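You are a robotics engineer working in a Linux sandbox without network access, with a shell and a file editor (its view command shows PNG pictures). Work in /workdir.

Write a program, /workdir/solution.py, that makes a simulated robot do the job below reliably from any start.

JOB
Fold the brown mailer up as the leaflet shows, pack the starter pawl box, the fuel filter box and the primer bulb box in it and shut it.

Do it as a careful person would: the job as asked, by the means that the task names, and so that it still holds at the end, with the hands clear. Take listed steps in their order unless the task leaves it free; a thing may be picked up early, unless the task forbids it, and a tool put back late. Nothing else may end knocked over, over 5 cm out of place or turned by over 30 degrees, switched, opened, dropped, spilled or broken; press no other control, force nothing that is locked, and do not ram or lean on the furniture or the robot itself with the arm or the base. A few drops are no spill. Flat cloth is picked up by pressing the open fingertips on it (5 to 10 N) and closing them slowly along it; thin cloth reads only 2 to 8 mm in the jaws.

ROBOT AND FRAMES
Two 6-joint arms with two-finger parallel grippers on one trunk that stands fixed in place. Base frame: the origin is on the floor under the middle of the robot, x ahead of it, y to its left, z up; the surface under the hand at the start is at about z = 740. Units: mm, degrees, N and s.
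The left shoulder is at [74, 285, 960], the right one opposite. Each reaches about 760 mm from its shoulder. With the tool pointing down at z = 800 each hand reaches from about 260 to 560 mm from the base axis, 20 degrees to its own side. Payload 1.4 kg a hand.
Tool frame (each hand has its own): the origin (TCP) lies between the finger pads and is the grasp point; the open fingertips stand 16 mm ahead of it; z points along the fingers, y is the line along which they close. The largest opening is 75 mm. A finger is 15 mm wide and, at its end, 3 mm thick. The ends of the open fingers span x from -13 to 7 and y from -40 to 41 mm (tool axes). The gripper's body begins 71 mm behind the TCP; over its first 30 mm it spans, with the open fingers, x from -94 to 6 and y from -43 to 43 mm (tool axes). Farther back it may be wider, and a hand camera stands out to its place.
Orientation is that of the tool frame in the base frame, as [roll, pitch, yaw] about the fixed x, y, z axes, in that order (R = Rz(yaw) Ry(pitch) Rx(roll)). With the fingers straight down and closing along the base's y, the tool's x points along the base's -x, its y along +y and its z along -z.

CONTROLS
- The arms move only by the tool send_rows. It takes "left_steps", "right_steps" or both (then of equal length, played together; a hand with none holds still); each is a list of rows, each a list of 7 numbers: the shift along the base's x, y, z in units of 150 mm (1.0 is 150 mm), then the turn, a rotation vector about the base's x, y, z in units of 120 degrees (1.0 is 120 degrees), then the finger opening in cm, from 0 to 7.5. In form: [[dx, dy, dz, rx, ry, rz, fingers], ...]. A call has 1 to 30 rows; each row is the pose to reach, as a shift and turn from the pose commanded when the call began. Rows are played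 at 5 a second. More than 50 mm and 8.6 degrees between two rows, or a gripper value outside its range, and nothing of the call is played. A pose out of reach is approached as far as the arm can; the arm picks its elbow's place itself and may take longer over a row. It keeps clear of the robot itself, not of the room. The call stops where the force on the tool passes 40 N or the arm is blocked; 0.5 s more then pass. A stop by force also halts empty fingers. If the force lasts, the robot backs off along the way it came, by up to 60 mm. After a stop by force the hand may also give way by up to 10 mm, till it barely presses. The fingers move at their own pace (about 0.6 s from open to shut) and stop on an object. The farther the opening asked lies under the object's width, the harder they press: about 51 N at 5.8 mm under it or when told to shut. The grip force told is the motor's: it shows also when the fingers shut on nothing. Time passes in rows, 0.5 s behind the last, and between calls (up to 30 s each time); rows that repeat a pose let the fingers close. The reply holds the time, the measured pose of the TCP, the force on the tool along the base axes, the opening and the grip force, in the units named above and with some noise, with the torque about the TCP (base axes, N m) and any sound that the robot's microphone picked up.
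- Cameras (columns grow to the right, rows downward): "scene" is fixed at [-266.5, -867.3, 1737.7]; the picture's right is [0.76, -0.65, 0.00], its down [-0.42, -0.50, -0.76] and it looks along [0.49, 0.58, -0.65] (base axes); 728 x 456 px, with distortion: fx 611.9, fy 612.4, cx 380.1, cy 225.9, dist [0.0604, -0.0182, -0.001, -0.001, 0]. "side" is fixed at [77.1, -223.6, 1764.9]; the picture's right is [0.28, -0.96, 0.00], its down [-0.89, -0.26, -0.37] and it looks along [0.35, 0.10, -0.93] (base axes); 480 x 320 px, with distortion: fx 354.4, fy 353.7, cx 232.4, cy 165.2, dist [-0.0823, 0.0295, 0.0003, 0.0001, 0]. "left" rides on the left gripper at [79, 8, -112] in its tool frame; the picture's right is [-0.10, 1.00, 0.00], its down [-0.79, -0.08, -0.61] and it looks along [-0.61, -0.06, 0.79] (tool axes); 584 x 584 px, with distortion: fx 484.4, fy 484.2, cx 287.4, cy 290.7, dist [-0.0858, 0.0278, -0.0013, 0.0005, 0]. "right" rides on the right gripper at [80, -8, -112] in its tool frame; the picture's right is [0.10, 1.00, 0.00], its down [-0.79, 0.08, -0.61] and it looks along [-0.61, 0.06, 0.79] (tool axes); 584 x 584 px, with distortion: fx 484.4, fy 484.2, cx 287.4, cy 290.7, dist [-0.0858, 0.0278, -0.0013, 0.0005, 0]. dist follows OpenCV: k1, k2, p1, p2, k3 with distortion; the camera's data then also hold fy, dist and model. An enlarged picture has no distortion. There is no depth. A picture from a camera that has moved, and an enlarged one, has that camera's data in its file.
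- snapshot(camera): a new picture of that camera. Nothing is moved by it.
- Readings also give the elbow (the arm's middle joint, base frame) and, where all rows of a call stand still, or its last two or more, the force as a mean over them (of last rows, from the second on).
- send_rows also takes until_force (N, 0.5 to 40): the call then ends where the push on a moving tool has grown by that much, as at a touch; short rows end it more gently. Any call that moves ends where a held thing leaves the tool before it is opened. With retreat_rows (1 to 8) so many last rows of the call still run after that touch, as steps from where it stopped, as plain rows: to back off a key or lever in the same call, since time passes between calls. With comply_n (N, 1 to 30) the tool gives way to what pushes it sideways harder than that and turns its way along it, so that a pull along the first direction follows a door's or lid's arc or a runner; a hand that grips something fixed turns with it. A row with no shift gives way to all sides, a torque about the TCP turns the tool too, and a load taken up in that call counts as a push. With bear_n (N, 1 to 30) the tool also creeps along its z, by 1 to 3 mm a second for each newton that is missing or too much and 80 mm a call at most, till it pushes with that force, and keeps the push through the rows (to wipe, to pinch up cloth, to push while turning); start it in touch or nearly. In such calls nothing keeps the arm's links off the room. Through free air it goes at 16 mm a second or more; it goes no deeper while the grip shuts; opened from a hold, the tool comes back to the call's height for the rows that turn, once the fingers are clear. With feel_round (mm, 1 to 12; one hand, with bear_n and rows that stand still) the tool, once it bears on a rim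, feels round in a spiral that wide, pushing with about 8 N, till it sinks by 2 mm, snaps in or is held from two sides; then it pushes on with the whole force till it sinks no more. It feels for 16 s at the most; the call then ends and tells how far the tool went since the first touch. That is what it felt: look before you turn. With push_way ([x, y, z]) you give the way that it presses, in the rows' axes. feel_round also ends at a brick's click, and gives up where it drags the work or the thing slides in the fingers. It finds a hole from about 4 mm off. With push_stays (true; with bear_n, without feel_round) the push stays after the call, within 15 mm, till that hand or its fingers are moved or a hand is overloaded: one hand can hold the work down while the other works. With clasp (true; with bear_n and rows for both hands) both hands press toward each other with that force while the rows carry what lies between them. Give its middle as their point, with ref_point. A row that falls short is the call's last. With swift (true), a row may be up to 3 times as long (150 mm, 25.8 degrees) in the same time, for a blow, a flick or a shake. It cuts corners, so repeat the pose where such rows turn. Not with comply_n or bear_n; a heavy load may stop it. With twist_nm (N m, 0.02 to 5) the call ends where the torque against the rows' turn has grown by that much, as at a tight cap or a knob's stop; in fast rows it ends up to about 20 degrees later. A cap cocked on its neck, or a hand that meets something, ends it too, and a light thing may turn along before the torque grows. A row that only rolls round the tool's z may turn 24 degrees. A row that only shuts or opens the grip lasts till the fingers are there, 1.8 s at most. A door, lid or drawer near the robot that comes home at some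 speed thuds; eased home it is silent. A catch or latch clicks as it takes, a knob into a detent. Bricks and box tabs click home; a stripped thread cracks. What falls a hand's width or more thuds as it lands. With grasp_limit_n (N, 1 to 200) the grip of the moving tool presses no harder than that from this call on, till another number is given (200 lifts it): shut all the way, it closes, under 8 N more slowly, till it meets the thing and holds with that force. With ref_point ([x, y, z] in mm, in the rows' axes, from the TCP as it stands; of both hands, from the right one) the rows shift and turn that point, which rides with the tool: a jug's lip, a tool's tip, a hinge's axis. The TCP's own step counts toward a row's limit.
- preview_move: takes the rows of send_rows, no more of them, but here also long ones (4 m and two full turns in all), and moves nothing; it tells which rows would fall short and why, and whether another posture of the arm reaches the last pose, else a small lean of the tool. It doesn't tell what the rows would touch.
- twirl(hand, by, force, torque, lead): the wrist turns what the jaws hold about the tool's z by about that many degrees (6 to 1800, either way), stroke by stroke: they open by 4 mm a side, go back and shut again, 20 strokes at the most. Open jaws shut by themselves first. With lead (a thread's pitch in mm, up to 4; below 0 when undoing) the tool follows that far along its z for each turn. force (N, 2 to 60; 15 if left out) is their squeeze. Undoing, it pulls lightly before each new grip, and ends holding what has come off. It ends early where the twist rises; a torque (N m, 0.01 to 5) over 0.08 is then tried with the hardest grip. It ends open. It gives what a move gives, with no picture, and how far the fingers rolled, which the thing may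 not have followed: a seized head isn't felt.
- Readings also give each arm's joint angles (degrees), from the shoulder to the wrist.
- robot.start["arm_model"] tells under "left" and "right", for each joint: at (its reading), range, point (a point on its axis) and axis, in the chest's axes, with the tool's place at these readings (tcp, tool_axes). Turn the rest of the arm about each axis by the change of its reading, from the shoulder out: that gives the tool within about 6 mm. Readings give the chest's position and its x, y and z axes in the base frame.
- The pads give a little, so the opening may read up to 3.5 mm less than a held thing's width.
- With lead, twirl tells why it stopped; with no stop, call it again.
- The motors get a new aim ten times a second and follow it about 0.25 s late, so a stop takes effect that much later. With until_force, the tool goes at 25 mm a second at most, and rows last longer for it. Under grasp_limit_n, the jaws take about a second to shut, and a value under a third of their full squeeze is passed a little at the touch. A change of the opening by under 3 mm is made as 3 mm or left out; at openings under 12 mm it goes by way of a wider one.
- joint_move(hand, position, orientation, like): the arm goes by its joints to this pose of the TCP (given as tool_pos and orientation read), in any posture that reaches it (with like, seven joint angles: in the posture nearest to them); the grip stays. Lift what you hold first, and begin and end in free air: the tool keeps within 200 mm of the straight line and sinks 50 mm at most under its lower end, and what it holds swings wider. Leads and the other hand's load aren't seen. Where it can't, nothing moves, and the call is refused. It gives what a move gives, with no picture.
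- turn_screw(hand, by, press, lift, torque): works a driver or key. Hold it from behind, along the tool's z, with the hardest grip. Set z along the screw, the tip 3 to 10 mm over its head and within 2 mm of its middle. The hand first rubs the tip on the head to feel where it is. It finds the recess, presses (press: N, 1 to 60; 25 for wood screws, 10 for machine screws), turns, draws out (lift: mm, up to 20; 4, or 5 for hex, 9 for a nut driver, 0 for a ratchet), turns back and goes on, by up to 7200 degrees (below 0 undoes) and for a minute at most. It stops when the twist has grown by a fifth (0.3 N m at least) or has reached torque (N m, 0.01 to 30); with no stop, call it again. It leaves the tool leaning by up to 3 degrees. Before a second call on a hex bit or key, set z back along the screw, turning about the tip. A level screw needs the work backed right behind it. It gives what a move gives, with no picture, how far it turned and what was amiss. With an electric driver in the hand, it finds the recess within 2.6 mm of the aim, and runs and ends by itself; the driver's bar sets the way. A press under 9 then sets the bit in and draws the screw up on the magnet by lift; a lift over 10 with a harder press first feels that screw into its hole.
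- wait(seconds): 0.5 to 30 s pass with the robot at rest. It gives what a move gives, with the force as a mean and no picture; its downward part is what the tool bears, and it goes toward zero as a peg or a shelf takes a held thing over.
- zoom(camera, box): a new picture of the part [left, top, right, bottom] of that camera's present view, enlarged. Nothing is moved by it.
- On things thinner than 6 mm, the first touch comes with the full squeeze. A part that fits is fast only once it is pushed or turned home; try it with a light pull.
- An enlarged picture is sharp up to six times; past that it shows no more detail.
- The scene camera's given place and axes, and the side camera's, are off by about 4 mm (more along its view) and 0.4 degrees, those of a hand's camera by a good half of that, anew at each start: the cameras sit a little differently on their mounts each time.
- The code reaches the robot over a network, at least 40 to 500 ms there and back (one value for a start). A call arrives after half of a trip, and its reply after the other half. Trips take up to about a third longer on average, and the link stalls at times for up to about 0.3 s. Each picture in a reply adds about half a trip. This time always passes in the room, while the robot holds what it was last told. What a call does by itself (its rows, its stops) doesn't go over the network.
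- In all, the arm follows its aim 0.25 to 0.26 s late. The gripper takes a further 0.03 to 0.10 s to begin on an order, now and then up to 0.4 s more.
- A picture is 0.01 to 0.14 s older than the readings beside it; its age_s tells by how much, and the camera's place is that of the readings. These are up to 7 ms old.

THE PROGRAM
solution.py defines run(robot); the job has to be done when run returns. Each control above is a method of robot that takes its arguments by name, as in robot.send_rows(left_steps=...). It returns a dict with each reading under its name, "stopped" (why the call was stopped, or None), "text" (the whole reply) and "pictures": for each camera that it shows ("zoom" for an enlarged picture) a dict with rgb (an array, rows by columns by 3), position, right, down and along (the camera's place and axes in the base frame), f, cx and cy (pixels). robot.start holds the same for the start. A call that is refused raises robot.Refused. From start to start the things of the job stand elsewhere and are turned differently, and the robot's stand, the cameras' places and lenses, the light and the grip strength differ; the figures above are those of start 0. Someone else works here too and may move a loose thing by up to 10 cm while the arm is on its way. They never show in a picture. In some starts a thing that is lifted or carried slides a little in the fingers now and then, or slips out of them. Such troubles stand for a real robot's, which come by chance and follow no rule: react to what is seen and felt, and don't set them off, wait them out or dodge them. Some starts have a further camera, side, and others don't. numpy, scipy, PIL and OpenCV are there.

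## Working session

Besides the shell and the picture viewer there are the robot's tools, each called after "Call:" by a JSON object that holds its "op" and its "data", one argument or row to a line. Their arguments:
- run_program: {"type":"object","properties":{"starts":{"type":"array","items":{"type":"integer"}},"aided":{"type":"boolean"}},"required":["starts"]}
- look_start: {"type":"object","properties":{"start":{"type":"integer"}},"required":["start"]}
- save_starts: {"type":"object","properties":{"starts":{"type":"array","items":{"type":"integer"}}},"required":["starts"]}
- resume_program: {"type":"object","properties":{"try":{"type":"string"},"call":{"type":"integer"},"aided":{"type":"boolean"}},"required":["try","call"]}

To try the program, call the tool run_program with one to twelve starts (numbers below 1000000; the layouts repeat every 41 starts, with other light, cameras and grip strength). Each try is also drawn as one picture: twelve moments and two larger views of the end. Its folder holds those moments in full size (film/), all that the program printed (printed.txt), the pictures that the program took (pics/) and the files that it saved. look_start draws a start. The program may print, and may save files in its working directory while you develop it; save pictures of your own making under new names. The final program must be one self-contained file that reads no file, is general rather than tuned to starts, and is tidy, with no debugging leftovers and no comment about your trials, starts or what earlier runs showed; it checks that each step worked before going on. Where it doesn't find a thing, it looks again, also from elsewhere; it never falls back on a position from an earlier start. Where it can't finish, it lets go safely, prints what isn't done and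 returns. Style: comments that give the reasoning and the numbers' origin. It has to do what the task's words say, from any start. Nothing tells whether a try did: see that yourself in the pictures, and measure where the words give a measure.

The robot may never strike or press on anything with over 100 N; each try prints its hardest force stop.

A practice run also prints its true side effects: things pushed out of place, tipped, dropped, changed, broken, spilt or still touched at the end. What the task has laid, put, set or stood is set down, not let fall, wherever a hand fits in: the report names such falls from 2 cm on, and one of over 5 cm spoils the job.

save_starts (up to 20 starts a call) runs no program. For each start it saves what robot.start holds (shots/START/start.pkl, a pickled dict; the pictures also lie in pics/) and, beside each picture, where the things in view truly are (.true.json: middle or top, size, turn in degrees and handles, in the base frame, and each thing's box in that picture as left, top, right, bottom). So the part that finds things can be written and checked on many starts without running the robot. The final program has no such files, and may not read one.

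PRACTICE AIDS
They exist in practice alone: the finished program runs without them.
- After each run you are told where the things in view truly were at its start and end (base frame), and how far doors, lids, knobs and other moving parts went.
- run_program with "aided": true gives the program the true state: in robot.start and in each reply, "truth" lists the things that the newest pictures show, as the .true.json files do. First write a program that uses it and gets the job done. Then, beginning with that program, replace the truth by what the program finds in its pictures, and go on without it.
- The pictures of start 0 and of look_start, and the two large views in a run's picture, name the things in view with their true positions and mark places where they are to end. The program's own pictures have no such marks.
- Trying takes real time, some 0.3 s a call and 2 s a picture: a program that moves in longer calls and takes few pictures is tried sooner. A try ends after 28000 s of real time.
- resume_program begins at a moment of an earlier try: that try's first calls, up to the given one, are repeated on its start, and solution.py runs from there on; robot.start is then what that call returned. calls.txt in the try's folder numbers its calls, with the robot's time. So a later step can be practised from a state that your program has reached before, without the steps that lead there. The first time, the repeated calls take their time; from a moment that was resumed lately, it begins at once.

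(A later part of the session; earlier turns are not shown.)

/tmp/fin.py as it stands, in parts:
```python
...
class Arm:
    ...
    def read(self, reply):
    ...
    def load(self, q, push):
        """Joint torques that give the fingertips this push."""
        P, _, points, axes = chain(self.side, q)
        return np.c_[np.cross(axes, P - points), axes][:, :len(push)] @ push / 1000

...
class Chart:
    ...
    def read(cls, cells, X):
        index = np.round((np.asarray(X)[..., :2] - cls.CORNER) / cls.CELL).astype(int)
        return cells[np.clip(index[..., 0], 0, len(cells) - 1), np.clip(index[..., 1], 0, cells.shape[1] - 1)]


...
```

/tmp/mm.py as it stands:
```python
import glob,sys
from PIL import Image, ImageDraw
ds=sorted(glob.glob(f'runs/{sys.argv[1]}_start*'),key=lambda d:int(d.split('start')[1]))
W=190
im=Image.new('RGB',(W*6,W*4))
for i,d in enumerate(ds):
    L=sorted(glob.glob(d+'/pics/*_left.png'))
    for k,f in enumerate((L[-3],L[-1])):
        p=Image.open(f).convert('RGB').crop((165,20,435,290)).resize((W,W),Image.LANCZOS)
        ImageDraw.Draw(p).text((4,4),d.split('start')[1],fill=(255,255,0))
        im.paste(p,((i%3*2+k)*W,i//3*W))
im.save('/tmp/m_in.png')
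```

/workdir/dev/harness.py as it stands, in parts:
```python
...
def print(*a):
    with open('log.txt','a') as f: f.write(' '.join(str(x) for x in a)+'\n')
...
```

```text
truly, parts that move: brown mailer right front ear turns from 90 (shut) to 0 (open) degrees: -0 at the start, -31.7 to 168.1 on the way, 89.5 at the end; brown mailer front wall turns from 90 (shut) to 0 (open) degrees: 0 at the start, 0 to 149.4 on the way, 89.4 at the end; brown mailer right outer wall turns from 90 (shut) to 0 (open) degrees: -0 at the start, -0 to 90.4 on the way, 89.6 at the end; brown mailer right wall top turns from 90 (shut) to 0 (open) degrees: 0 at the start, 0 to 98.3 on the way, 93.5 at the end; brown mailer right inner wall turns from 90 (shut) to 0 (open) degrees: 0 at the start, 0 to 104.1 on the way, 85.8 at the end; brown mailer left front ear turns from 90 (shut) to 0 (open) degrees: -0 at the start, -31.7 to 169.9 on the way, 89.5 at the end; brown mailer right back ear turns from 90 (shut) to 0 (open) degrees: 0 at the start, -26.5 to 149.6 on the way, 89.5 at the end; brown mailer back wall turns from 90 (shut) to 0 (open) degrees: -0 at the start, -0 to 147.2 on the way, 90.9 at the end
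The mailer is folded, packed and shut.

start 193: the program ran to its end; ended at 1026 s after 581 calls; force stops 0; side effects: none; picture: runs/135_start193/film.png
truly, at the start (base frame, mm): brown mailer middle [387.0, -85.0, 741.0], turned 6.0 degrees; starter pawl box middle [334.0, 337.0, 751.0], turned 101.0 degrees; brown mailer inside top [387.0, -81.0, 743.0], turned 6.0 degrees; fuel filter box middle [262.0, 252.0, 752.0], turned 99.0 degrees; primer bulb box middle [285.0, -299.0, 750.0], turned -114.0 degrees; brown mailer tuck flap middle [362.0, 171.0, 741.0], turned to -0.0 degrees (shut 90.0, open 0.0); brown mailer left lid wing middle [260.0, 78.0, 741.0], turned to 0.0 degrees (shut 90.0, open 0.0); brown mailer lid middle [370.0, 89.0, 741.0], turned to -0.0 degrees (shut 90.0, open 0.0); brown mailer left outer wall middle [258.0, -98.0, 741.0], turned to -0.0 degrees (shut 90.0, open 0.0); brown mailer left front ear middle [277.0, -183.0, 741.0], turned to -0.0 degrees (shut 90.0, open 0.0); brown mailer left wall top middle [223.0, -101.0, 741.0], turned to -0.0 degrees (shut 90.0, open 0.0); brown mailer front wall middle [396.0, -172.0, 741.0], turned to 0.0 degrees (shut 90.0, open 0.0); brown mailer left inner wall middle [189.0, -105.0, 741.0], turned to 0.0 degrees (shut 90.0, open 0.0); brown mailer left back ear middle [259.0, -11.0, 741.0], turned to 0.0 degrees (shut 90.0, open 0.0); brown mailer back wall middle [379.0, 3.0, 741.0], turned to -0.0 degrees (shut 90.0, open 0.0); brown mailer right lid wing middle [480.0, 100.0, 741.0], turned to 0.0 degrees (shut 90.0, open 0.0)
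truly, at the end (base frame, mm): brown mailer middle [397.0, -6.0, 741.0], turned -90.0 degrees; starter pawl box middle [406.0, 52.0, 754.0], turned 180.0 degrees; brown mailer inside top [401.0, -6.0, 743.0], turned -90.0 degrees; fuel filter box middle [404.0, 6.0, 755.0], turned 180.0 degrees; primer bulb box middle [410.0, -59.0, 753.0], turned -180.0 degrees; brown mailer left wall top middle [396.0, 90.0, 804.0], turned to 90.8 degrees (shut 90.0, open 0.0); brown mailer right wall top middle [397.0, -101.0, 804.0], turned to 93.5 degrees (shut 90.0, open 0.0); brown mailer left lid wing middle [397.0, 82.0, 779.0], turned to 89.0 degrees (shut 90.0, open 0.0); brown mailer left outer wall middle [396.0, 93.0, 773.0], turned to 89.6 degrees (shut 90.0, open 0.0); brown mailer left front ear middle [364.0, 89.0, 772.0], turned to 89.5 degrees (shut 90.0, open 0.0); brown mailer right lid wing middle [398.0, -93.0, 779.0], turned to 89.0 degrees (shut 90.0, open 0.0); brown mailer right outer wall middle [397.0, -104.0, 773.0], turned to 89.6 degrees (shut 90.0, open 0.0); brown mailer left inner wall middle [396.0, 86.0, 773.0], turned to 88.5 degrees (shut 90.0, open 0.0); brown mailer right inner wall middle [397.0, -97.0, 773.0], turned to 85.9 degrees (shut 90.0, open 0.0); brown mailer left back ear middle [427.0, 90.0, 771.0], turned to 89.5 degrees (shut 90.0, open 0.0); brown mailer right back ear middle [428.0, -101.0, 771.0], turned to 89.5 degrees (shut 90.0, open 0.0)
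truly, parts that move: brown mailer tuck flap turns from 90 (shut) to 0 (open) degrees: -0 at the start, -1.4 to 123.2 on the way, 88.1 at the end; brown mailer left lid wing turns from 90 (shut) to 0 (open) degrees: 0 at the start, -0.1 to 165.9 on the way, 89 at the end; brown mailer lid turns from 90 (shut) to 0 (open) degrees: -0 at the start, -14.6 to 91.5 on the way, 91.5 at the end; brown mailer left outer wall turns from 90 (shut) to 0 (open) degrees: -0 at the start, -0 to 90.4 on the way, 89.6 at the end; brown mailer left front ear turns from 90 (shut) to 0 (open) degrees: -0 at the start, -27.8 to 168.4 on the way, 89.5 at the end; brown mailer left wall top turns from 90 (shut) to 0 (open) degrees: -0 at the start, -0 to 99.2 on the way, 90.8 at the end; brown mailer front wall turns from 90 (shut) to 0 (open) degrees: 0 at the start, 0 to 148.3 on the way, 89.4 at the end; brown mailer left inner wall turns from 90 (shut) to 0 (open) degrees: 0 at the start, 0 to 109.7 on the way, 88.5 at the end
The mailer is folded, packed and shut.

start 194: the program ran to its end; ended at 1200 s after 592 calls; force stops 0; side effects: none; picture: runs/135_start194/film.png
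truly, at the start (base frame, mm): brown mailer middle [523.0, -58.0, 741.0], turned 107.0 degrees; starter pawl box middle [351.0, 314.0, 751.0], turned -104.0 degrees; brown mailer inside top [519.0, -59.0, 743.0], turned 107.0 degrees; fuel filter box middle [284.0, 201.0, 752.0], turned -139.0 degrees; primer bulb box middle [348.0, -373.0, 750.0], turned -155.0 degrees; brown mailer tuck flap middle [277.0, -133.0, 741.0], turned to -0.0 degrees (shut 90.0, open 0.0); brown mailer lid middle [356.0, -109.0, 741.0], turned to -0.0 degrees (shut 90.0, open 0.0); brown mailer right lid wing middle [324.0, -4.0, 741.0], turned to 0.0 degrees (shut 90.0, open 0.0); brown mailer left lid wing middle [388.0, -215.0, 741.0], turned to 0.0 degrees (shut 90.0, open 0.0); brown mailer back wall middle [439.0, -84.0, 741.0], turned to -0.0 degrees (shut 90.0, open 0.0); brown mailer right back ear middle [405.0, 31.0, 741.0], turned to 0.0 degrees (shut 90.0, open 0.0); brown mailer left back ear middle [476.0, -198.0, 741.0], turned to 0.0 degrees (shut 90.0, open 0.0); brown mailer right inner wall middle [465.0, 132.0, 741.0], turned to 0.0 degrees (shut 90.0, open 0.0); brown mailer right wall top middle [475.0, 100.0, 741.0], turned to 0.0 degrees (shut 90.0, open 0.0); brown mailer right outer wall middle [485.0, 66.0, 741.0], turned to -0.0 degrees (shut 90.0, open 0.0); brown mailer left outer wall middle [561.0, -182.0, 741.0], turned to -0.0 degrees (shut 90.0, open 0.0)
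truly, at the end (base frame, mm): brown mailer middle [397.0, -2.0, 741.0], turned -91.0 degrees; starter pawl box middle [408.0, 55.0, 754.0], turned 178.0 degrees; brown mailer inside top [401.0, -2.0, 743.0], turned -91.0 degrees; fuel filter box middle [404.0, 10.0, 755.0], turned 179.0 degrees; primer bulb box middle [404.0, -52.0, 753.0], turned 178.0 degrees; brown mailer right wall top middle [395.0, -97.0, 805.0], turned to 90.1 degrees (shut 90.0, open 0.0); brown mailer left wall top middle [399.0, 93.0, 804.0], turned to 93.7 degrees (shut 90.0, open 0.0); brown mailer right lid wing middle [396.0, -89.0, 779.0], turned to 89.0 degrees (shut 90.0, open 0.0); brown mailer right outer wall middle [395.0, -100.0, 773.0], turned to 89.6 degrees (shut 90.0, open 0.0); brown mailer left lid wing middle [400.0, 85.0, 779.0], turned to 89.3 degrees (shut 90.0, open 0.0); brown mailer left outer wall middle [399.0, 97.0, 773.0], turned to 89.6 degrees (shut 90.0, open 0.0); brown mailer left front ear middle [367.0, 94.0, 772.0], turned to 89.5 degrees (shut 90.0, open 0.0); brown mailer right front ear middle [363.0, -96.0, 772.0], turned to 89.5 degrees (shut 90.0, open 0.0); brown mailer right inner wall middle [395.0, -93.0, 774.0], turned to 89.3 degrees (shut 90.0, open 0.0); brown mailer left inner wall middle [399.0, 90.0, 773.0], turned to 85.7 degrees (shut 90.0, open 0.0); brown mailer right back ear middle [426.0, -98.0, 771.0], turned to 89.5 degrees (shut 90.0, open 0.0)
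truly, parts that move: brown mailer tuck flap turns from 90 (shut) to 0 (open) degrees: -0 at the start, -1.4 to 122.3 on the way, 88.1 at the end; brown mailer lid turns from 90 (shut) to 0 (open) degrees: -0 at the start, -15.8 to 91.5 on the way, 91.5 at the end; brown mailer right lid wing turns from 90 (shut) to 0 (open) degrees: 0 at the start, -0.1 to 165.4 on the way, 89 at the end; brown mailer left lid wing turns from 90 (shut) to 0 (open) degrees: 0 at the start, -3.3 to 167.1 on the way, 89.3 at the end; brown mailer back wall turns from 90 (shut) to 0 (open) degrees: -0 at the start, -0.2 to 147.5 on the way, 90.9 at the end; brown mailer right back ear turns from 90 (shut) to 0 (open) degrees: 0 at the start, -27.5 to 152.4 on the way, 89.5 at the end; brown mailer left back ear turns from 90 (shut) to 0 (open) degrees: 0 at the start, -27.5 to 149.7 on the way, 89.5 at the end; brown mailer right inner wall turns from 90 (shut) to 0 (open) degrees: 0 at the start, 0 to 111.4 on the way, 89.3 at the end
The mailer is folded, packed and shut.

start 195: the program ran to its end; ended at 1117 s after 550 calls; force stops 0; side effects: none; picture: runs/135_start195/film.png
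truly, at the start (base frame, mm): brown mailer middle [442.0, -111.0, 741.0], turned 127.0 degrees; starter pawl box middle [330.0, 317.0, 751.0], turned 117.0 degrees; brown mailer inside top [439.0, -113.0, 743.0], turned 127.0 degrees; fuel filter box middle [446.0, 154.0, 752.0], turned -170.0 degrees; primer bulb box middle [309.0, -405.0, 750.0], turned -125.0 degrees; brown mailer right inner wall middle [322.0, 49.0, 741.0], turned to 0.0 degrees (shut 90.0, open 0.0); brown mailer lid middle [302.0, -215.0, 741.0], turned to -0.0 degrees (shut 90.0, open 0.0); brown mailer right wall top middle [343.0, 21.0, 741.0], turned to 0.0 degrees (shut 90.0, open 0.0); brown mailer right lid wing middle [236.0, -127.0, 741.0], turned to 0.0 degrees (shut 90.0, open 0.0); brown mailer back wall middle [371.0, -164.0, 741.0], turned to -0.0 degrees (shut 90.0, open 0.0); brown mailer tuck flap middle [236.0, -265.0, 741.0], turned to -0.0 degrees (shut 90.0, open 0.0); brown mailer right back ear middle [301.0, -67.0, 741.0], turned to 0.0 degrees (shut 90.0, open 0.0); brown mailer right outer wall middle [364.0, -7.0, 741.0], turned to -0.0 degrees (shut 90.0, open 0.0); brown mailer left lid wing middle [368.0, -304.0, 741.0], turned to 0.0 degrees (shut 90.0, open 0.0); brown mailer right front ear middle [439.0, 37.0, 741.0], turned to -0.0 degrees (shut 90.0, open 0.0); brown mailer left back ear middle [445.0, -258.0, 741.0], turned to 0.0 degrees (shut 90.0, open 0.0)
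truly, at the end (base frame, mm): brown mailer middle [380.0, -8.0, 741.0], turned -91.0 degrees; starter pawl box middle [389.0, 51.0, 754.0], turned 178.0 degrees; brown mailer inside top [384.0, -8.0, 743.0], turned -91.0 degrees; fuel filter box middle [386.0, 3.0, 755.0], turned 178.0 degrees; primer bulb box middle [385.0, -61.0, 753.0], turned -2.0 degrees; brown mailer left wall top middle [383.0, 87.0, 804.0], turned to 91.2 degrees (shut 90.0, open 0.0); brown mailer right wall top middle [378.0, -103.0, 804.0], turned to 93.5 degrees (shut 90.0, open 0.0); brown mailer left outer wall middle [383.0, 90.0, 773.0], turned to 89.6 degrees (shut 90.0, open 0.0); brown mailer left lid wing middle [384.0, 79.0, 779.0], turned to 90.2 degrees (shut 90.0, open 0.0); brown mailer right lid wing middle [379.0, -96.0, 779.0], turned to 89.0 degrees (shut 90.0, open 0.0); brown mailer right outer wall middle [378.0, -107.0, 773.0], turned to 89.6 degrees (shut 90.0, open 0.0); brown mailer left front ear middle [351.0, 88.0, 772.0], turned to 89.5 degrees (shut 90.0, open 0.0); brown mailer left inner wall middle [382.0, 83.0, 773.0], turned to 88.2 degrees (shut 90.0, open 0.0); brown mailer right front ear middle [346.0, -102.0, 772.0], turned to 89.5 degrees (shut 90.0, open 0.0); brown mailer right inner wall middle [378.0, -100.0, 773.0], turned to 85.8 degrees (shut 90.0, open 0.0); brown mailer left back ear middle [413.0, 86.0, 771.0], turned to 89.5 degrees (shut 90.0, open 0.0)
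truly, parts that move: brown mailer right inner wall turns from 90 (shut) to 0 (open) degrees: 0 at the start, 0 to 110.7 on the way, 85.8 at the end; brown mailer lid turns from 90 (shut) to 0 (open) degrees: -0 at the start, -15.1 to 91.5 on the way, 91.5 at the end; brown mailer right wall top turns from 90 (shut) to 0 (open) degrees: 0 at the start, 0 to 98.7 on the way, 93.5 at the end; brown mailer right lid wing turns from 90 (shut) to 0 (open) degrees: 0 at the start, 0 to 167.7 on the way, 89 at the end; brown mailer back wall turns from 90 (shut) to 0 (open) degrees: -0 at the start, -0 to 147.8 on the way, 90.9 at the end; brown mailer tuck flap turns from 90 (shut) to 0 (open) degrees: -0 at the start, -1.4 to 128.5 on the way, 88.1 at the end; brown mailer right back ear turns from 90 (shut) to 0 (open) degrees: 0 at the start, -27.8 to 150.8 on the way, 89.5 at the end; brown mailer right outer wall turns from 90 (shut) to 0 (open) degrees: -0 at the start, -0 to 90.4 on the way, 89.6 at the end
The mailer is folded, packed and shut.

start 196: the program ran to its end; ended at 1124 s after 601 calls; force stops 1, the hardest at 40 N; side effects: none; picture: runs/135_start196/film.png
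truly, at the start (base frame, mm): brown mailer middle [306.0, -81.0, 741.0], turned -124.0 degrees; starter pawl box middle [237.0, 212.0, 751.0], turned 85.0 degrees; brown mailer inside top [310.0, -84.0, 743.0], turned -124.0 degrees; fuel filter box middle [398.0, 187.0, 752.0], turned -123.0 degrees; primer bulb box middle [278.0, -328.0, 750.0], turned 172.0 degrees; brown mailer back wall middle [380.0, -130.0, 741.0], turned to -0.0 degrees (shut 90.0, open 0.0); brown mailer left front ear middle [301.0, 66.0, 741.0], turned to -0.0 degrees (shut 90.0, open 0.0); brown mailer lid middle [451.0, -178.0, 741.0], turned to -0.0 degrees (shut 90.0, open 0.0); brown mailer right back ear middle [312.0, -229.0, 741.0], turned to 0.0 degrees (shut 90.0, open 0.0); brown mailer right lid wing middle [391.0, -270.0, 741.0], turned to 0.0 degrees (shut 90.0, open 0.0); brown mailer left wall top middle [398.0, 56.0, 741.0], turned to 0.0 degrees (shut 90.0, open 0.0); brown mailer left inner wall middle [417.0, 84.0, 741.0], turned to 0.0 degrees (shut 90.0, open 0.0); brown mailer left outer wall middle [378.0, 27.0, 741.0], turned to -0.0 degrees (shut 90.0, open 0.0); brown mailer right outer wall middle [234.0, -190.0, 741.0], turned to -0.0 degrees (shut 90.0, open 0.0); brown mailer tuck flap middle [520.0, -224.0, 741.0], turned to -0.0 degrees (shut 90.0, open 0.0); brown mailer left lid wing middle [513.0, -87.0, 741.0], turned to 0.0 degrees (shut 90.0, open 0.0)
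truly, at the end (base frame, mm): brown mailer middle [379.0, -6.0, 741.0], turned -88.0 degrees; starter pawl box middle [387.0, 50.0, 754.0], turned -178.0 degrees; brown mailer inside top [383.0, -6.0, 743.0], turned -88.0 degrees; fuel filter box middle [389.0, 4.0, 755.0], turned -179.0 degrees; primer bulb box middle [386.0, -60.0, 753.0], turned -178.0 degrees; brown mailer right wall top middle [382.0, -101.0, 805.0], turned to 88.5 degrees (shut 90.0, open 0.0); brown mailer left wall top middle [377.0, 89.0, 804.0], turned to 93.0 degrees (shut 90.0, open 0.0); brown mailer right lid wing middle [383.0, -93.0, 779.0], turned to 91.4 degrees (shut 90.0, open 0.0); brown mailer right outer wall middle [382.0, -105.0, 773.0], turned to 89.6 degrees (shut 90.0, open 0.0); brown mailer right front ear middle [350.0, -102.0, 772.0], turned to 89.5 degrees (shut 90.0, open 0.0); brown mailer right inner wall middle [382.0, -98.0, 774.0], turned to 90.9 degrees (shut 90.0, open 0.0); brown mailer left outer wall middle [377.0, 92.0, 773.0], turned to 89.6 degrees (shut 90.0, open 0.0); brown mailer left lid wing middle [378.0, 81.0, 779.0], turned to 89.6 degrees (shut 90.0, open 0.0); brown mailer left front ear middle [345.0, 88.0, 772.0], turned to 89.5 degrees (shut 90.0, open 0.0); brown mailer left inner wall middle [377.0, 85.0, 773.0], turned to 86.3 degrees (shut 90.0, open 0.0); brown mailer right back ear middle [413.0, -100.0, 771.0], turned to 89.5 degrees (shut 90.0, open 0.0)
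truly, parts that move: brown mailer back wall turns from 90 (shut) to 0 (open) degrees: -0 at the start, -0 to 146.5 on the way, 90.9 at the end; brown mailer left front ear turns from 90 (shut) to 0 (open) degrees: -0 at the start, -32.1 to 164.1 on the way, 89.5 at the end; brown mailer lid turns from 90 (shut) to 0 (open) degrees: -0 at the start, -14.6 to 91.5 on the way, 91.5 at the end; brown mailer right back ear turns from 90 (shut) to 0 (open) degrees: 0 at the start, -24.3 to 151.6 on the way, 89.5 at the end; brown mailer right lid wing turns from 90 (shut) to 0 (open) degrees: 0 at the start, -0.2 to 167.4 on the way, 91.4 at the end; brown mailer left wall top turns from 90 (shut) to 0 (open) degrees: 0 at the start, -0.1 to 99.3 on the way, 93 at the end; brown mailer left inner wall turns from 90 (shut) to 0 (open) degrees: 0 at the start, 0 to 110.2 on the way, 86.3 at the end; brown mailer left outer wall turns from 90 (shut) to 0 (open) degrees: -0 at the start, -0.1 to 90.4 on the way, 89.6 at the end
While raising the front and back walls: a move was stopped: stopped in row 3 (left hand): the force on the tool passed its limit at 40 N (the readings are from after the stop); the commanded pose is now the measured one.
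The mailer is folded, packed and shut.
```

```bash
cd /workdir && python3 /tmp/mm.py 135; for r in 134_start178 135_start185 135_start196; do echo $r; grep -n -i "stop" runs/$r/calls.txt | cut -c1-200; done; sed -n 1,3p runs/135_start185/calls.txt; cat runs/135_start185/printed.txt; ls runs/135_start185/film
```

```text
134_start178
135_start185
135_start196
1 1.9 s joint_move
2 3.6 s joint_move
3 4.8 s send_rows
While raising the front and back walls: a move was stopped: stopped in row 3 (left hand): the force on the tool passed its limit at 40 N (the readings are from after the stop); the commanded pose is now the measured one.
The mailer is folded, packed and shut.
00_0s.png
01_38s.png
02_82s.png
03_128s.png
04_190s.png
05_267s.png
06_334s.png
07_471s.png
08_647s.png
09_799s.png
10_935s.png
11_1041s.png
```

View /tmp/m_in.png

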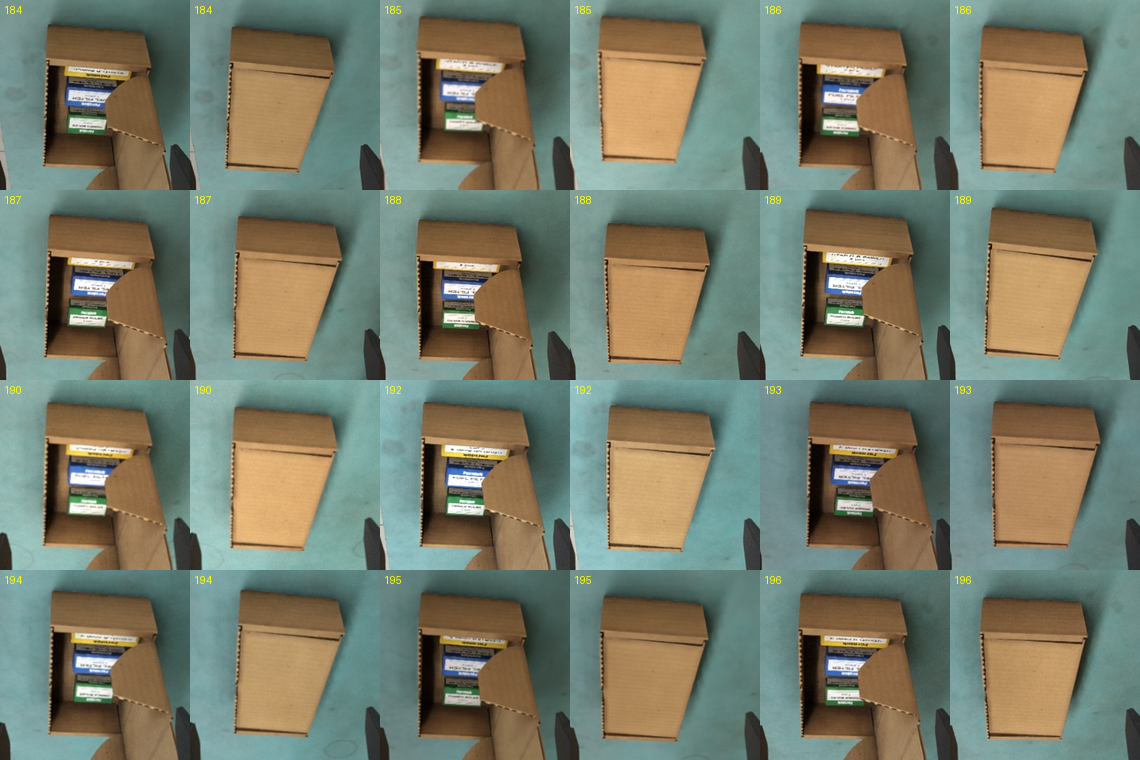

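```bash
cd /workdir && for r in 134_start178 135_start185 135_start196; do echo $r; awk 'NR>=55 && NR<=215 {c=substr($4,1,2); if (c=="se") c=sprintf("%.1f",$2-p); else if (c=="jo") c="J"; else if (c=="sn") c="["$1"]"; printf "%s ", c; p=$2}' runs/$r/calls.txt; echo; done; grep -l "passed its limit" runs/*/log.txt | tail -12
```

```text
134_start178
[55] 1.3 0.9 0.9 0.9 0.9 1.3 3.5 1.3 7.0 0.9 0.9 0.9 1.7 0.9 1.5 1.7 7.3 1.4 5.3 [75] 2.4 [77] 1.3 0.9 0.9 0.9 0.9 1.3 3.6 1.2 4.9 0.9 0.9 1.7 0.9 1.7 1.7 3.2 [94] 1.3 0.8 1.3 3.6 1.3 2.0 1.0 0.9 0.8 1.8 0.9 1.5 1.7 2.8 [109] [110] 6.4 4.2 2.1 6.2 1.7 3.6 3.9 [118] [119] 5.3 4.6 2.1 2.7 1.7 3.7 3.6 [127] [128] 5.2 3.6 2.1 2.1 1.8 3.6 3.7 [136] [137] 4.2 1.5 [140] 2.3 3.7 1.0 0.9 0.9 0.9 1.0 3.2 1.3 0.9 0.9 0.9 0.9 0.9 0.9 2.5 2.8 1.1 1.1 1.7 1.1 1.1 1.1 1.1 1.2 1.1 1.1 0.9 3.1 3.0 4.6 3.7 [173] [174] 4.3 1.5 0.9 0.9 [179] 2.1 4.9 1.1 2.3 1.5 1.3 1.3 1.3 1.3 1.6 2.5 2.5 3.8 J 3.2 J [196] [197] 4.8 2.1 0.9 1.0 [202] 2.1 3.3 1.1 0.9 0.9 0.9 0.9 2.3 1.5 1.3 1.3 1.3 1.3 
135_start185
[55] 1.2 1.2 3.5 1.2 2.6 0.9 0.8 0.9 0.8 1.6 0.9 1.2 1.7 3.3 [70] 1.2 0.9 0.8 0.8 0.9 1.2 3.4 1.3 3.4 0.8 0.9 1.6 0.8 1.5 1.6 2.9 [87] [88] 5.8 3.5 2.3 5.9 1.6 3.7 3.9 [96] [97] 4.5 3.4 2.0 3.3 1.6 3.6 3.6 [105] [106] 4.2 3.5 2.0 2.0 1.5 3.6 3.9 [114] [115] 3.8 1.5 [118] 2.2 3.6 1.0 0.9 2.6 1.3 0.8 0.8 0.9 0.8 0.8 0.8 0.8 2.5 2.9 1.8 1.1 1.6 1.0 1.1 1.0 1.0 1.1 1.0 1.1 0.9 3.0 2.9 5.0 4.9 [149] [150] 4.5 1.9 0.9 0.8 [155] 2.0 4.8 1.0 0.8 0.8 0.9 2.2 1.5 1.2 1.2 1.3 1.2 1.4 2.4 2.4 3.8 J 3.3 J [175] [176] 4.2 2.0 0.8 0.8 0.9 0.8 [183] 2.1 4.8 1.1 2.2 1.5 1.2 1.3 1.3 1.2 1.2 2.3 2.5 1.0 1.1 1.8 1.3 1.2 1.4 1.5 1.4 1.4 1.5 1.2 1.2 1.1 1.0 1.0 1.0 3.0 2.3 3.9 4.4 
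135_start196
[55] 1.2 0.9 1.0 0.9 0.9 1.3 3.5 1.4 3.3 1.0 0.9 0.9 0.9 1.7 0.9 1.5 1.7 7.3 0.9 2.7 [76] 1.3 0.9 0.9 1.3 3.5 1.3 5.6 0.9 0.9 0.9 0.9 1.7 0.9 1.3 1.7 3.8 [93] 1.5 0.9 0.9 0.9 1.5 3.5 1.3 4.9 0.9 0.9 0.9 0.9 1.7 0.9 1.6 1.8 2.8 [111] [112] 5.1 3.5 2.7 5.1 1.6 3.8 3.9 [120] [121] 4.4 4.1 2.1 2.3 1.6 3.7 3.7 [129] [130] 4.5 3.5 2.1 2.4 1.5 3.7 3.6 [138] [139] 4.1 2.0 0.9 [143] 2.3 3.6 1.1 1.0 0.9 0.9 0.9 2.7 1.3 0.9 0.9 0.9 0.9 0.9 0.9 2.7 4.8 1.1 1.1 1.8 1.1 1.1 1.1 1.2 1.2 1.0 1.1 1.0 3.1 2.9 5.1 5.3 [176] [177] 4.3 2.0 0.9 0.9 [182] 2.2 4.8 1.1 2.3 1.5 1.3 1.4 1.3 1.3 1.6 2.6 2.5 3.9 J 3.2 J [199] [200] 4.2 2.0 [203] 2.1 4.8 1.1 2.4 1.5 1.4 1.3 1.5 1.3 1.3 2.3 4.1 
runs/026_start2/log.txt
runs/028_start2/log.txt
runs/030_start2/log.txt
runs/031_start2/log.txt
runs/088_start44/log.txt
runs/088_start48/log.txt
runs/089_start48/log.txt
runs/089_start52/log.txt
runs/089_start56/log.txt
runs/091_start86/log.txt
runs/097_start98/log.txt
runs/104_start141/log.txt
```

```bash
cd /workdir && python3 - <<'E'
import pickle,numpy as np,glob
np.set_printoptions(precision=1,suppress=True,linewidth=200)
for r in ('091_start86','097_start98','104_start141','089_start56'):
    try: L=pickle.load(open(f'runs/{r}/rec.pkl','rb'))
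    except Exception as e: print(r,e); continue
    for i,(n,k,rep) in enumerate(L):
        if rep.get('stopped') and 'passed its limit' in rep['stopped']:
            print(r,i,rep['stopped'][:40])
            for j in range(i-9,i+1):
                n,k,q=L[j]
                if 'left_ft_force' in q: print('  ',j,n,[x for x in k if 'steps' in x],len(k.get('left_steps',k.get('right_steps',[]))),'L',np.array(q['left_tool_pos']),np.array(q['left_ft_force']),'R',np.array(q['right_tool_pos']),np.array(q['right_ft_force']))
            break
E
```

```text
091_start86 162 stopped in row 1 (left hand): the force 
   153 send_rows ['right_steps'] 1 L [381.   50.3 759.4] [ 1.8  1.4 20. ] R [ 400.1 -239.7  768.5] [-1.8 -0.2  1. ]
   154 send_rows ['right_steps'] 1 L [381.   50.3 759.4] [ 1.7  2.1 20.2] R [ 400.4 -239.9  767.3] [-1.8 -0.3  0.8]
   155 send_rows ['right_steps'] 8 L [381.1  50.4 759.4] [ 1.7  1.  20.5] R [ 398.5 -223.   757.5] [-2.4 -7.   3.9]
   156 send_rows ['right_steps'] 4 L [381.   50.4 759.4] [ 1.5  0.8 20.6] R [ 399.  -222.4  776.4] [-0.1 -5.7 -2. ]
   157 send_rows ['right_steps'] 3 L [381.   50.4 759.4] [ 2.6  1.1 20.2] R [ 398.7 -219.6  798.5] [-1.1 -7.1 -0.8]
   158 send_rows ['right_steps'] 3 L [381.   50.4 759.4] [ 0.7  1.4 20.3] R [ 398.9 -215.   818.3] [-3.3 -6.  -1. ]
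   159 send_rows ['right_steps'] 3 L [381.   50.4 759.4] [ 2.4  1.  20.3] R [ 399.1 -208.6  837.3] [-0.3 -5.6 -1.3]
   160 send_rows ['right_steps'] 3 L [381.   50.4 759.4] [ 2.   1.7 19.3] R [ 399.1 -200.7  854.5] [-1.9 -6.3  0.1]
   161 send_rows ['right_steps'] 3 L [381.   50.4 759.4] [ 0.5  0.6 19.9] R [ 399.  -190.4  871.2] [-1.6 -5.2 -1.2]
   162 send_rows ['right_steps'] 8 L [378.6  49.1 763. ] [0.8 0.1 0.9] R [ 397.6 -186.3  871.7] [-0.2 -0.1  0.2]
097_start98 148 stopped in row 3 (right hand): the force
   139 send_rows ['right_steps'] 6 L [ 364.6  226.4 1033. ] [ 1.   0.1 -0.7] R [386.6 -38.5 761.2] [ 2.1 -0.5 17.4]
   140 send_rows ['left_steps'] 20 L [429.4 244.4 796.5] [-3.7 -0.5  1.3] R [386.5 -38.5 761.2] [ 2.  -1.3 19.6]
   141 send_rows ['left_steps'] 2 L [431.6 243.9 766.7] [1.6 0.4 0.9] R [386.5 -38.5 761.2] [ 2.   0.3 17.3]
   142 send_rows ['left_steps'] 8 L [430.8 228.  757.8] [0.6 6.9 4.7] R [386.6 -38.6 761.2] [ 2.7 -0.9 18.3]
   143 send_rows ['left_steps'] 4 L [430.1 227.6 776.6] [ 0.3  5.1 -1.8] R [386.5 -38.6 761.2] [ 1.1  0.  16.7]
   144 send_rows ['left_steps'] 3 L [430.1 224.7 797.1] [ 0.3  6.2 -1.9] R [386.5 -38.6 761.2] [ 1.6 -0.2 17.4]
   145 send_rows ['left_steps'] 3 L [430.1 219.8 818.6] [ 0.8  6.4 -0.6] R [386.5 -38.6 761.2] [ 1.7 -0.8 17.5]
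   146 send_rows ['left_steps'] 3 L [429.9 213.9 836.7] [ 1.2  5.4 -1.3] R [386.5 -38.6 761.2] [ 1.4 -0.7 17.1]
   147 send_rows ['left_steps'] 3 L [429.2 206.2 854.2] [-1.9  5.9 -0.2] R [386.5 -38.6 761.2] [ 2.9 -0.8 17.8]
   148 send_rows ['left_steps'] 3 L [426.4 191.  871.3] [-2.8  0.3 -0.4] R [387.2 -35.2 766.6] [ 0.6 -0.6  0.4]
104_start141 149 stopped in row 3 (left hand): the force 
   140 send_rows ['left_steps'] 6 L [379.   50.3 758.7] [-0.6  1.8 18.9] R [ 369.6 -219.7 1035.8] [ 1.   0.7 -0.2]
   141 send_rows ['right_steps'] 11 L [379.   50.3 758.7] [ 1.   1.2 18.1] R [ 437.2 -234.1  796.6] [-4.4 -0.3  0.3]
   142 send_rows ['right_steps'] 2 L [379.   50.3 758.7] [-0.5  1.4 17. ] R [ 439.  -233.6  767.6] [0.  0.6 0.7]
   143 send_rows ['right_steps'] 8 L [379.   50.3 758.7] [ 0.1  2.8 18.6] R [ 435.8 -216.5  757.2] [-2.  -5.3  6. ]
   144 send_rows ['right_steps'] 4 L [379.   50.3 758.7] [ 0.8  1.8 18.5] R [ 435.3 -215.9  776. ] [-1.3 -5.6 -1.6]
   145 send_rows ['right_steps'] 3 L [379.   50.4 758.7] [-0.1  3.2 17.4] R [ 435.2 -212.8  796.8] [ 0.2 -5.5 -0.6]
   146 send_rows ['right_steps'] 3 L [379.   50.4 758.7] [ 1.1  2.3 17. ] R [ 435.4 -208.5  816.5] [ 2.8 -6.2 -1.1]
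   147 send_rows ['right_steps'] 3 L [379.   50.4 758.7] [ 0.3  1.5 19.2] R [ 434.3 -202.5  834.7] [-0.2 -7.4 -1.2]
   148 send_rows ['right_steps'] 3 L [379.   50.4 758.7] [ 0.4  1.1 17.4] R [ 433.2 -194.   853.3] [ 0.1 -4.9 -0.2]
   149 send_rows ['right_steps'] 3 L [378.1  47.7 763. ] [1.3 0.1 1.2] R [ 431.8 -178.6  869.7] [3.5 1.6 0.3]
089_start56 434 stopped in row 8 (left hand): the force 
   425 send_rows ['left_steps'] 1 L [682.  214.9 782.2] [-4.1  0.8  1.8] R [ 366.  -211.9 1041.1] [ 0.4 -0.1 -0.1]
   426 send_rows ['left_steps'] 20 L [560.5 212.3 817.7] [-0.6  0.8 -2.1] R [ 365.9 -211.9 1041.2] [ 1.6 -0.2 -1. ]
   427 send_rows ['left_steps'] 11 L [483.8 219.1 930.6] [-0.3  0.5 -0.6] R [ 365.9 -211.9 1041.3] [ 0.  -0.1  0.6]
   429 send_rows ['left_steps'] 8 L [686.  215.5 825.4] [-3.7 -0.2  0.2] R [ 365.9 -211.9 1041.3] [1.  0.3 0.2]
   431 send_rows ['left_steps'] 4 L [682.7 218.3 782.3] [ 1.2 -0.7 -0.7] R [ 365.9 -211.8 1041.4] [ 0.   0.3 -0.2]
   432 send_rows ['left_steps'] 1 L [681.8 215.9 781.8] [-8.5  2.1 -0.2] R [ 365.9 -212.  1041.4] [0.7 0.5 0.5]
   433 send_rows ['left_steps'] 1 L [683.1 215.  784.3] [-2.2  0.6  0.1] R [ 365.9 -211.9 1041.4] [0.7 0.7 0.2]
   434 send_rows ['left_steps'] 20 L [635.9 216.3 749.1] [-2.8  0.9  4. ] R [ 365.9 -211.8 1041.3] [-0.8 -0.5  0.6]
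```

```bash
cd /workdir && python3 - <<'E'
import glob,re
for d in sorted(glob.glob('runs/13[12]_start*/log.txt')):
    t=open(d).read().split('\n')
    i=[k for k,l in enumerate(t) if l.startswith('sweep 203 8')][0]
    out=[]
    for l in t[i-5:i]:
        if l.startswith('travel'): continue
        a=' '.join(re.findall(r' ([BLT]=[-\d.]+)',l))
        h=' '.join(l.split(' [')[0].split()[:4])[:19]
        if l.startswith('under'): h='under miss '+re.search(r'miss \[ *\S+ +(\S+)',l)[1]
        out.append(h+' '+a)
    print(d[5:17],' | '.join(out[-4:]))
E
```

```text
131_start162 crack 25 25 r225.8 B=12.5 L=14.7 T=5.7 | crack 30 30 r224.2 B=13.0 L=20.6 T=5.9 | down r L=3.5 | under miss 16.2 L=4.0
131_start163 crack 25 24 r227.7 B=12.4 L=14.3 T=5.5 | crack 30 29 r226.1 B=13.3 L=19.8 T=5.9 | down r L=3.5 T=1.0 | under miss 19.8 L=3.7 T=0.9
131_start164 crack 25 25 r227.4 B=12.4 L=15.0 T=5.9 | crack 30 30 r225.7 B=13.1 L=21.0 T=5.9 | down r L=3.9 T=1.0 | under miss 16.2 L=4.7 T=1.0
131_start165 crack 25 24 r226.3 B=12.3 L=14.4 T=5.6 | crack 30 29 r225.1 B=12.8 L=20.4 T=5.9 | down r L=3.7 T=1.0 | under miss 15.2 L=4.3 T=1.0
131_start166 crack 25 25 r227.7 B=12.5 L=15.0 T=5.8 | crack 30 30 r225.6 B=12.6 L=21.5 T=5.9 | down r L=4.4 T=1.0 | under miss 8.1 L=8.0 T=1.0
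131_start167 crack 25 24 r228.8 B=12.1 L=14.8 T=5.8 | crack 30 29 r227.6 B=12.6 L=20.7 T=6.2 | down l L=3.9 T=1.0 | under miss 19.5 L=4.9 T=1.0
131_start168 crack 25 25 r225.8 B=12.7 L=14.3 T=5.4 | crack 30 30 r224.3 B=13.4 L=20.8 T=5.8 | down r L=3.3 | under miss 15.9 L=3.7
131_start169 crack 25 24 r227.9 B=12.1 L=14.5 T=5.7 | crack 30 29 r225.9 B=12.2 L=21.4 T=6.0 | down r L=4.4 T=1.0 | under miss 9.4 L=6.7 T=1.0
131_start170 crack 25 25 r228.2 B=13.0 L=14.8 T=5.6 | crack 30 34 r203.9 L=2.0 | down r L=2.0 | under miss 21.3 L=1.8 T=-0.5
131_start191 crack 25 24 r229.1 B=11.9 L=14.8 T=5.9 | crack 30 32 r212.5 L=2.6 | down l L=2.6 | under miss 20.9 L=2.9
132_start232 crack 25 25 r228.0 B=13.1 L=14.5 T=5.5 | crack 30 30 r226.9 B=13.3 L=19.8 T=5.9 | down l L=3.6 T=1.0 | under miss 17.6 L=4.0 T=1.0
132_start273 crack 25 25 r228.9 B=12.5 L=14.4 T=5.5 | crack 30 30 r227.0 B=13.4 L=19.7 T=6.1 | down l L=3.4 T=0.9 | under miss 18. L=3.9 T=0.9
132_start314 crack 25 25 r229.3 B=12.2 L=14.9 T=6.0 | crack 30 29 r227.8 B=12.5 L=21.1 T=6.0 | down l L=4.3 T=1.0 | under miss 1.3 B=1.9 L=9.4 T=1.2
132_start355 crack 25 25 r227.0 B=12.9 L=14.3 T=5.4 | crack 30 29 r225.6 B=13.8 L=19.5 T=5.7 | down l L=3.1 T=0.9 | under miss 18.3 L=3.3 T=0.8
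```

```bash
cd /workdir && cmp solution.py bak/solution_v7.py && sed -n 1,40p solution.py && grep -nEi "trial|earlier run|start [0-9]|debug|todo|tuned|truth|pickle|open\(|import " solution.py; python3 -m pyflakes solution.py 2>/dev/null | head
```

```text
"""Fold the brown mailer as its leaflet shows, pack the three parts boxes in it and shut it.

The leaflet's steps: front and back walls up, the four ears in, each side wall up and rolled over its ears until its tabs
click, the parts in, the lid's wings and tuck bent, the lid shut.

The arms are soft and their readings are degrees off, so the program first calibrates them on the flat blank, whose outline
is a known pattern. From then on it works in true coordinates, and makes forces by aiming the springy joints beyond where
the fingers are to be. Every step begins and ends with a look through the hand cameras, to which a model of the creased
card is fitted. A step that did not work is begun again from what is then seen.

Units are mm, degrees, N and s. Places on the card follow from its measured outline. Forces and moments on creases are those
at which this card bends, and each crease is bent past its goal by as much as it springs back.
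"""
import re
from functools import partial

import cv2
import numpy as np
from scipy.optimize import least_squares
from scipy.spatial import cKDTree
from scipy.spatial.transform import Rotation

BENCH = 740.0
UP = np.array([0.0, 0.0, 1.0])
BACKWARD = np.array([-1.0, 0.0, 0.0])
HANDS = ("left", "right")
TAGS = {"left": "L", "right": "R"}


class Trouble(Exception):
    """A step did not work and could not be put right."""


# ---------------------------------------------------------------- geometry

def unit(v):
    v = np.asarray(v, float)
    return v / np.linalg.norm(v)


14:import re
15:from functools import partial
17:import cv2
18:import numpy as np
19:from scipy.optimize import least_squares
20:from scipy.spatial import cKDTree
21:from scipy.spatial.transform import Rotation
```

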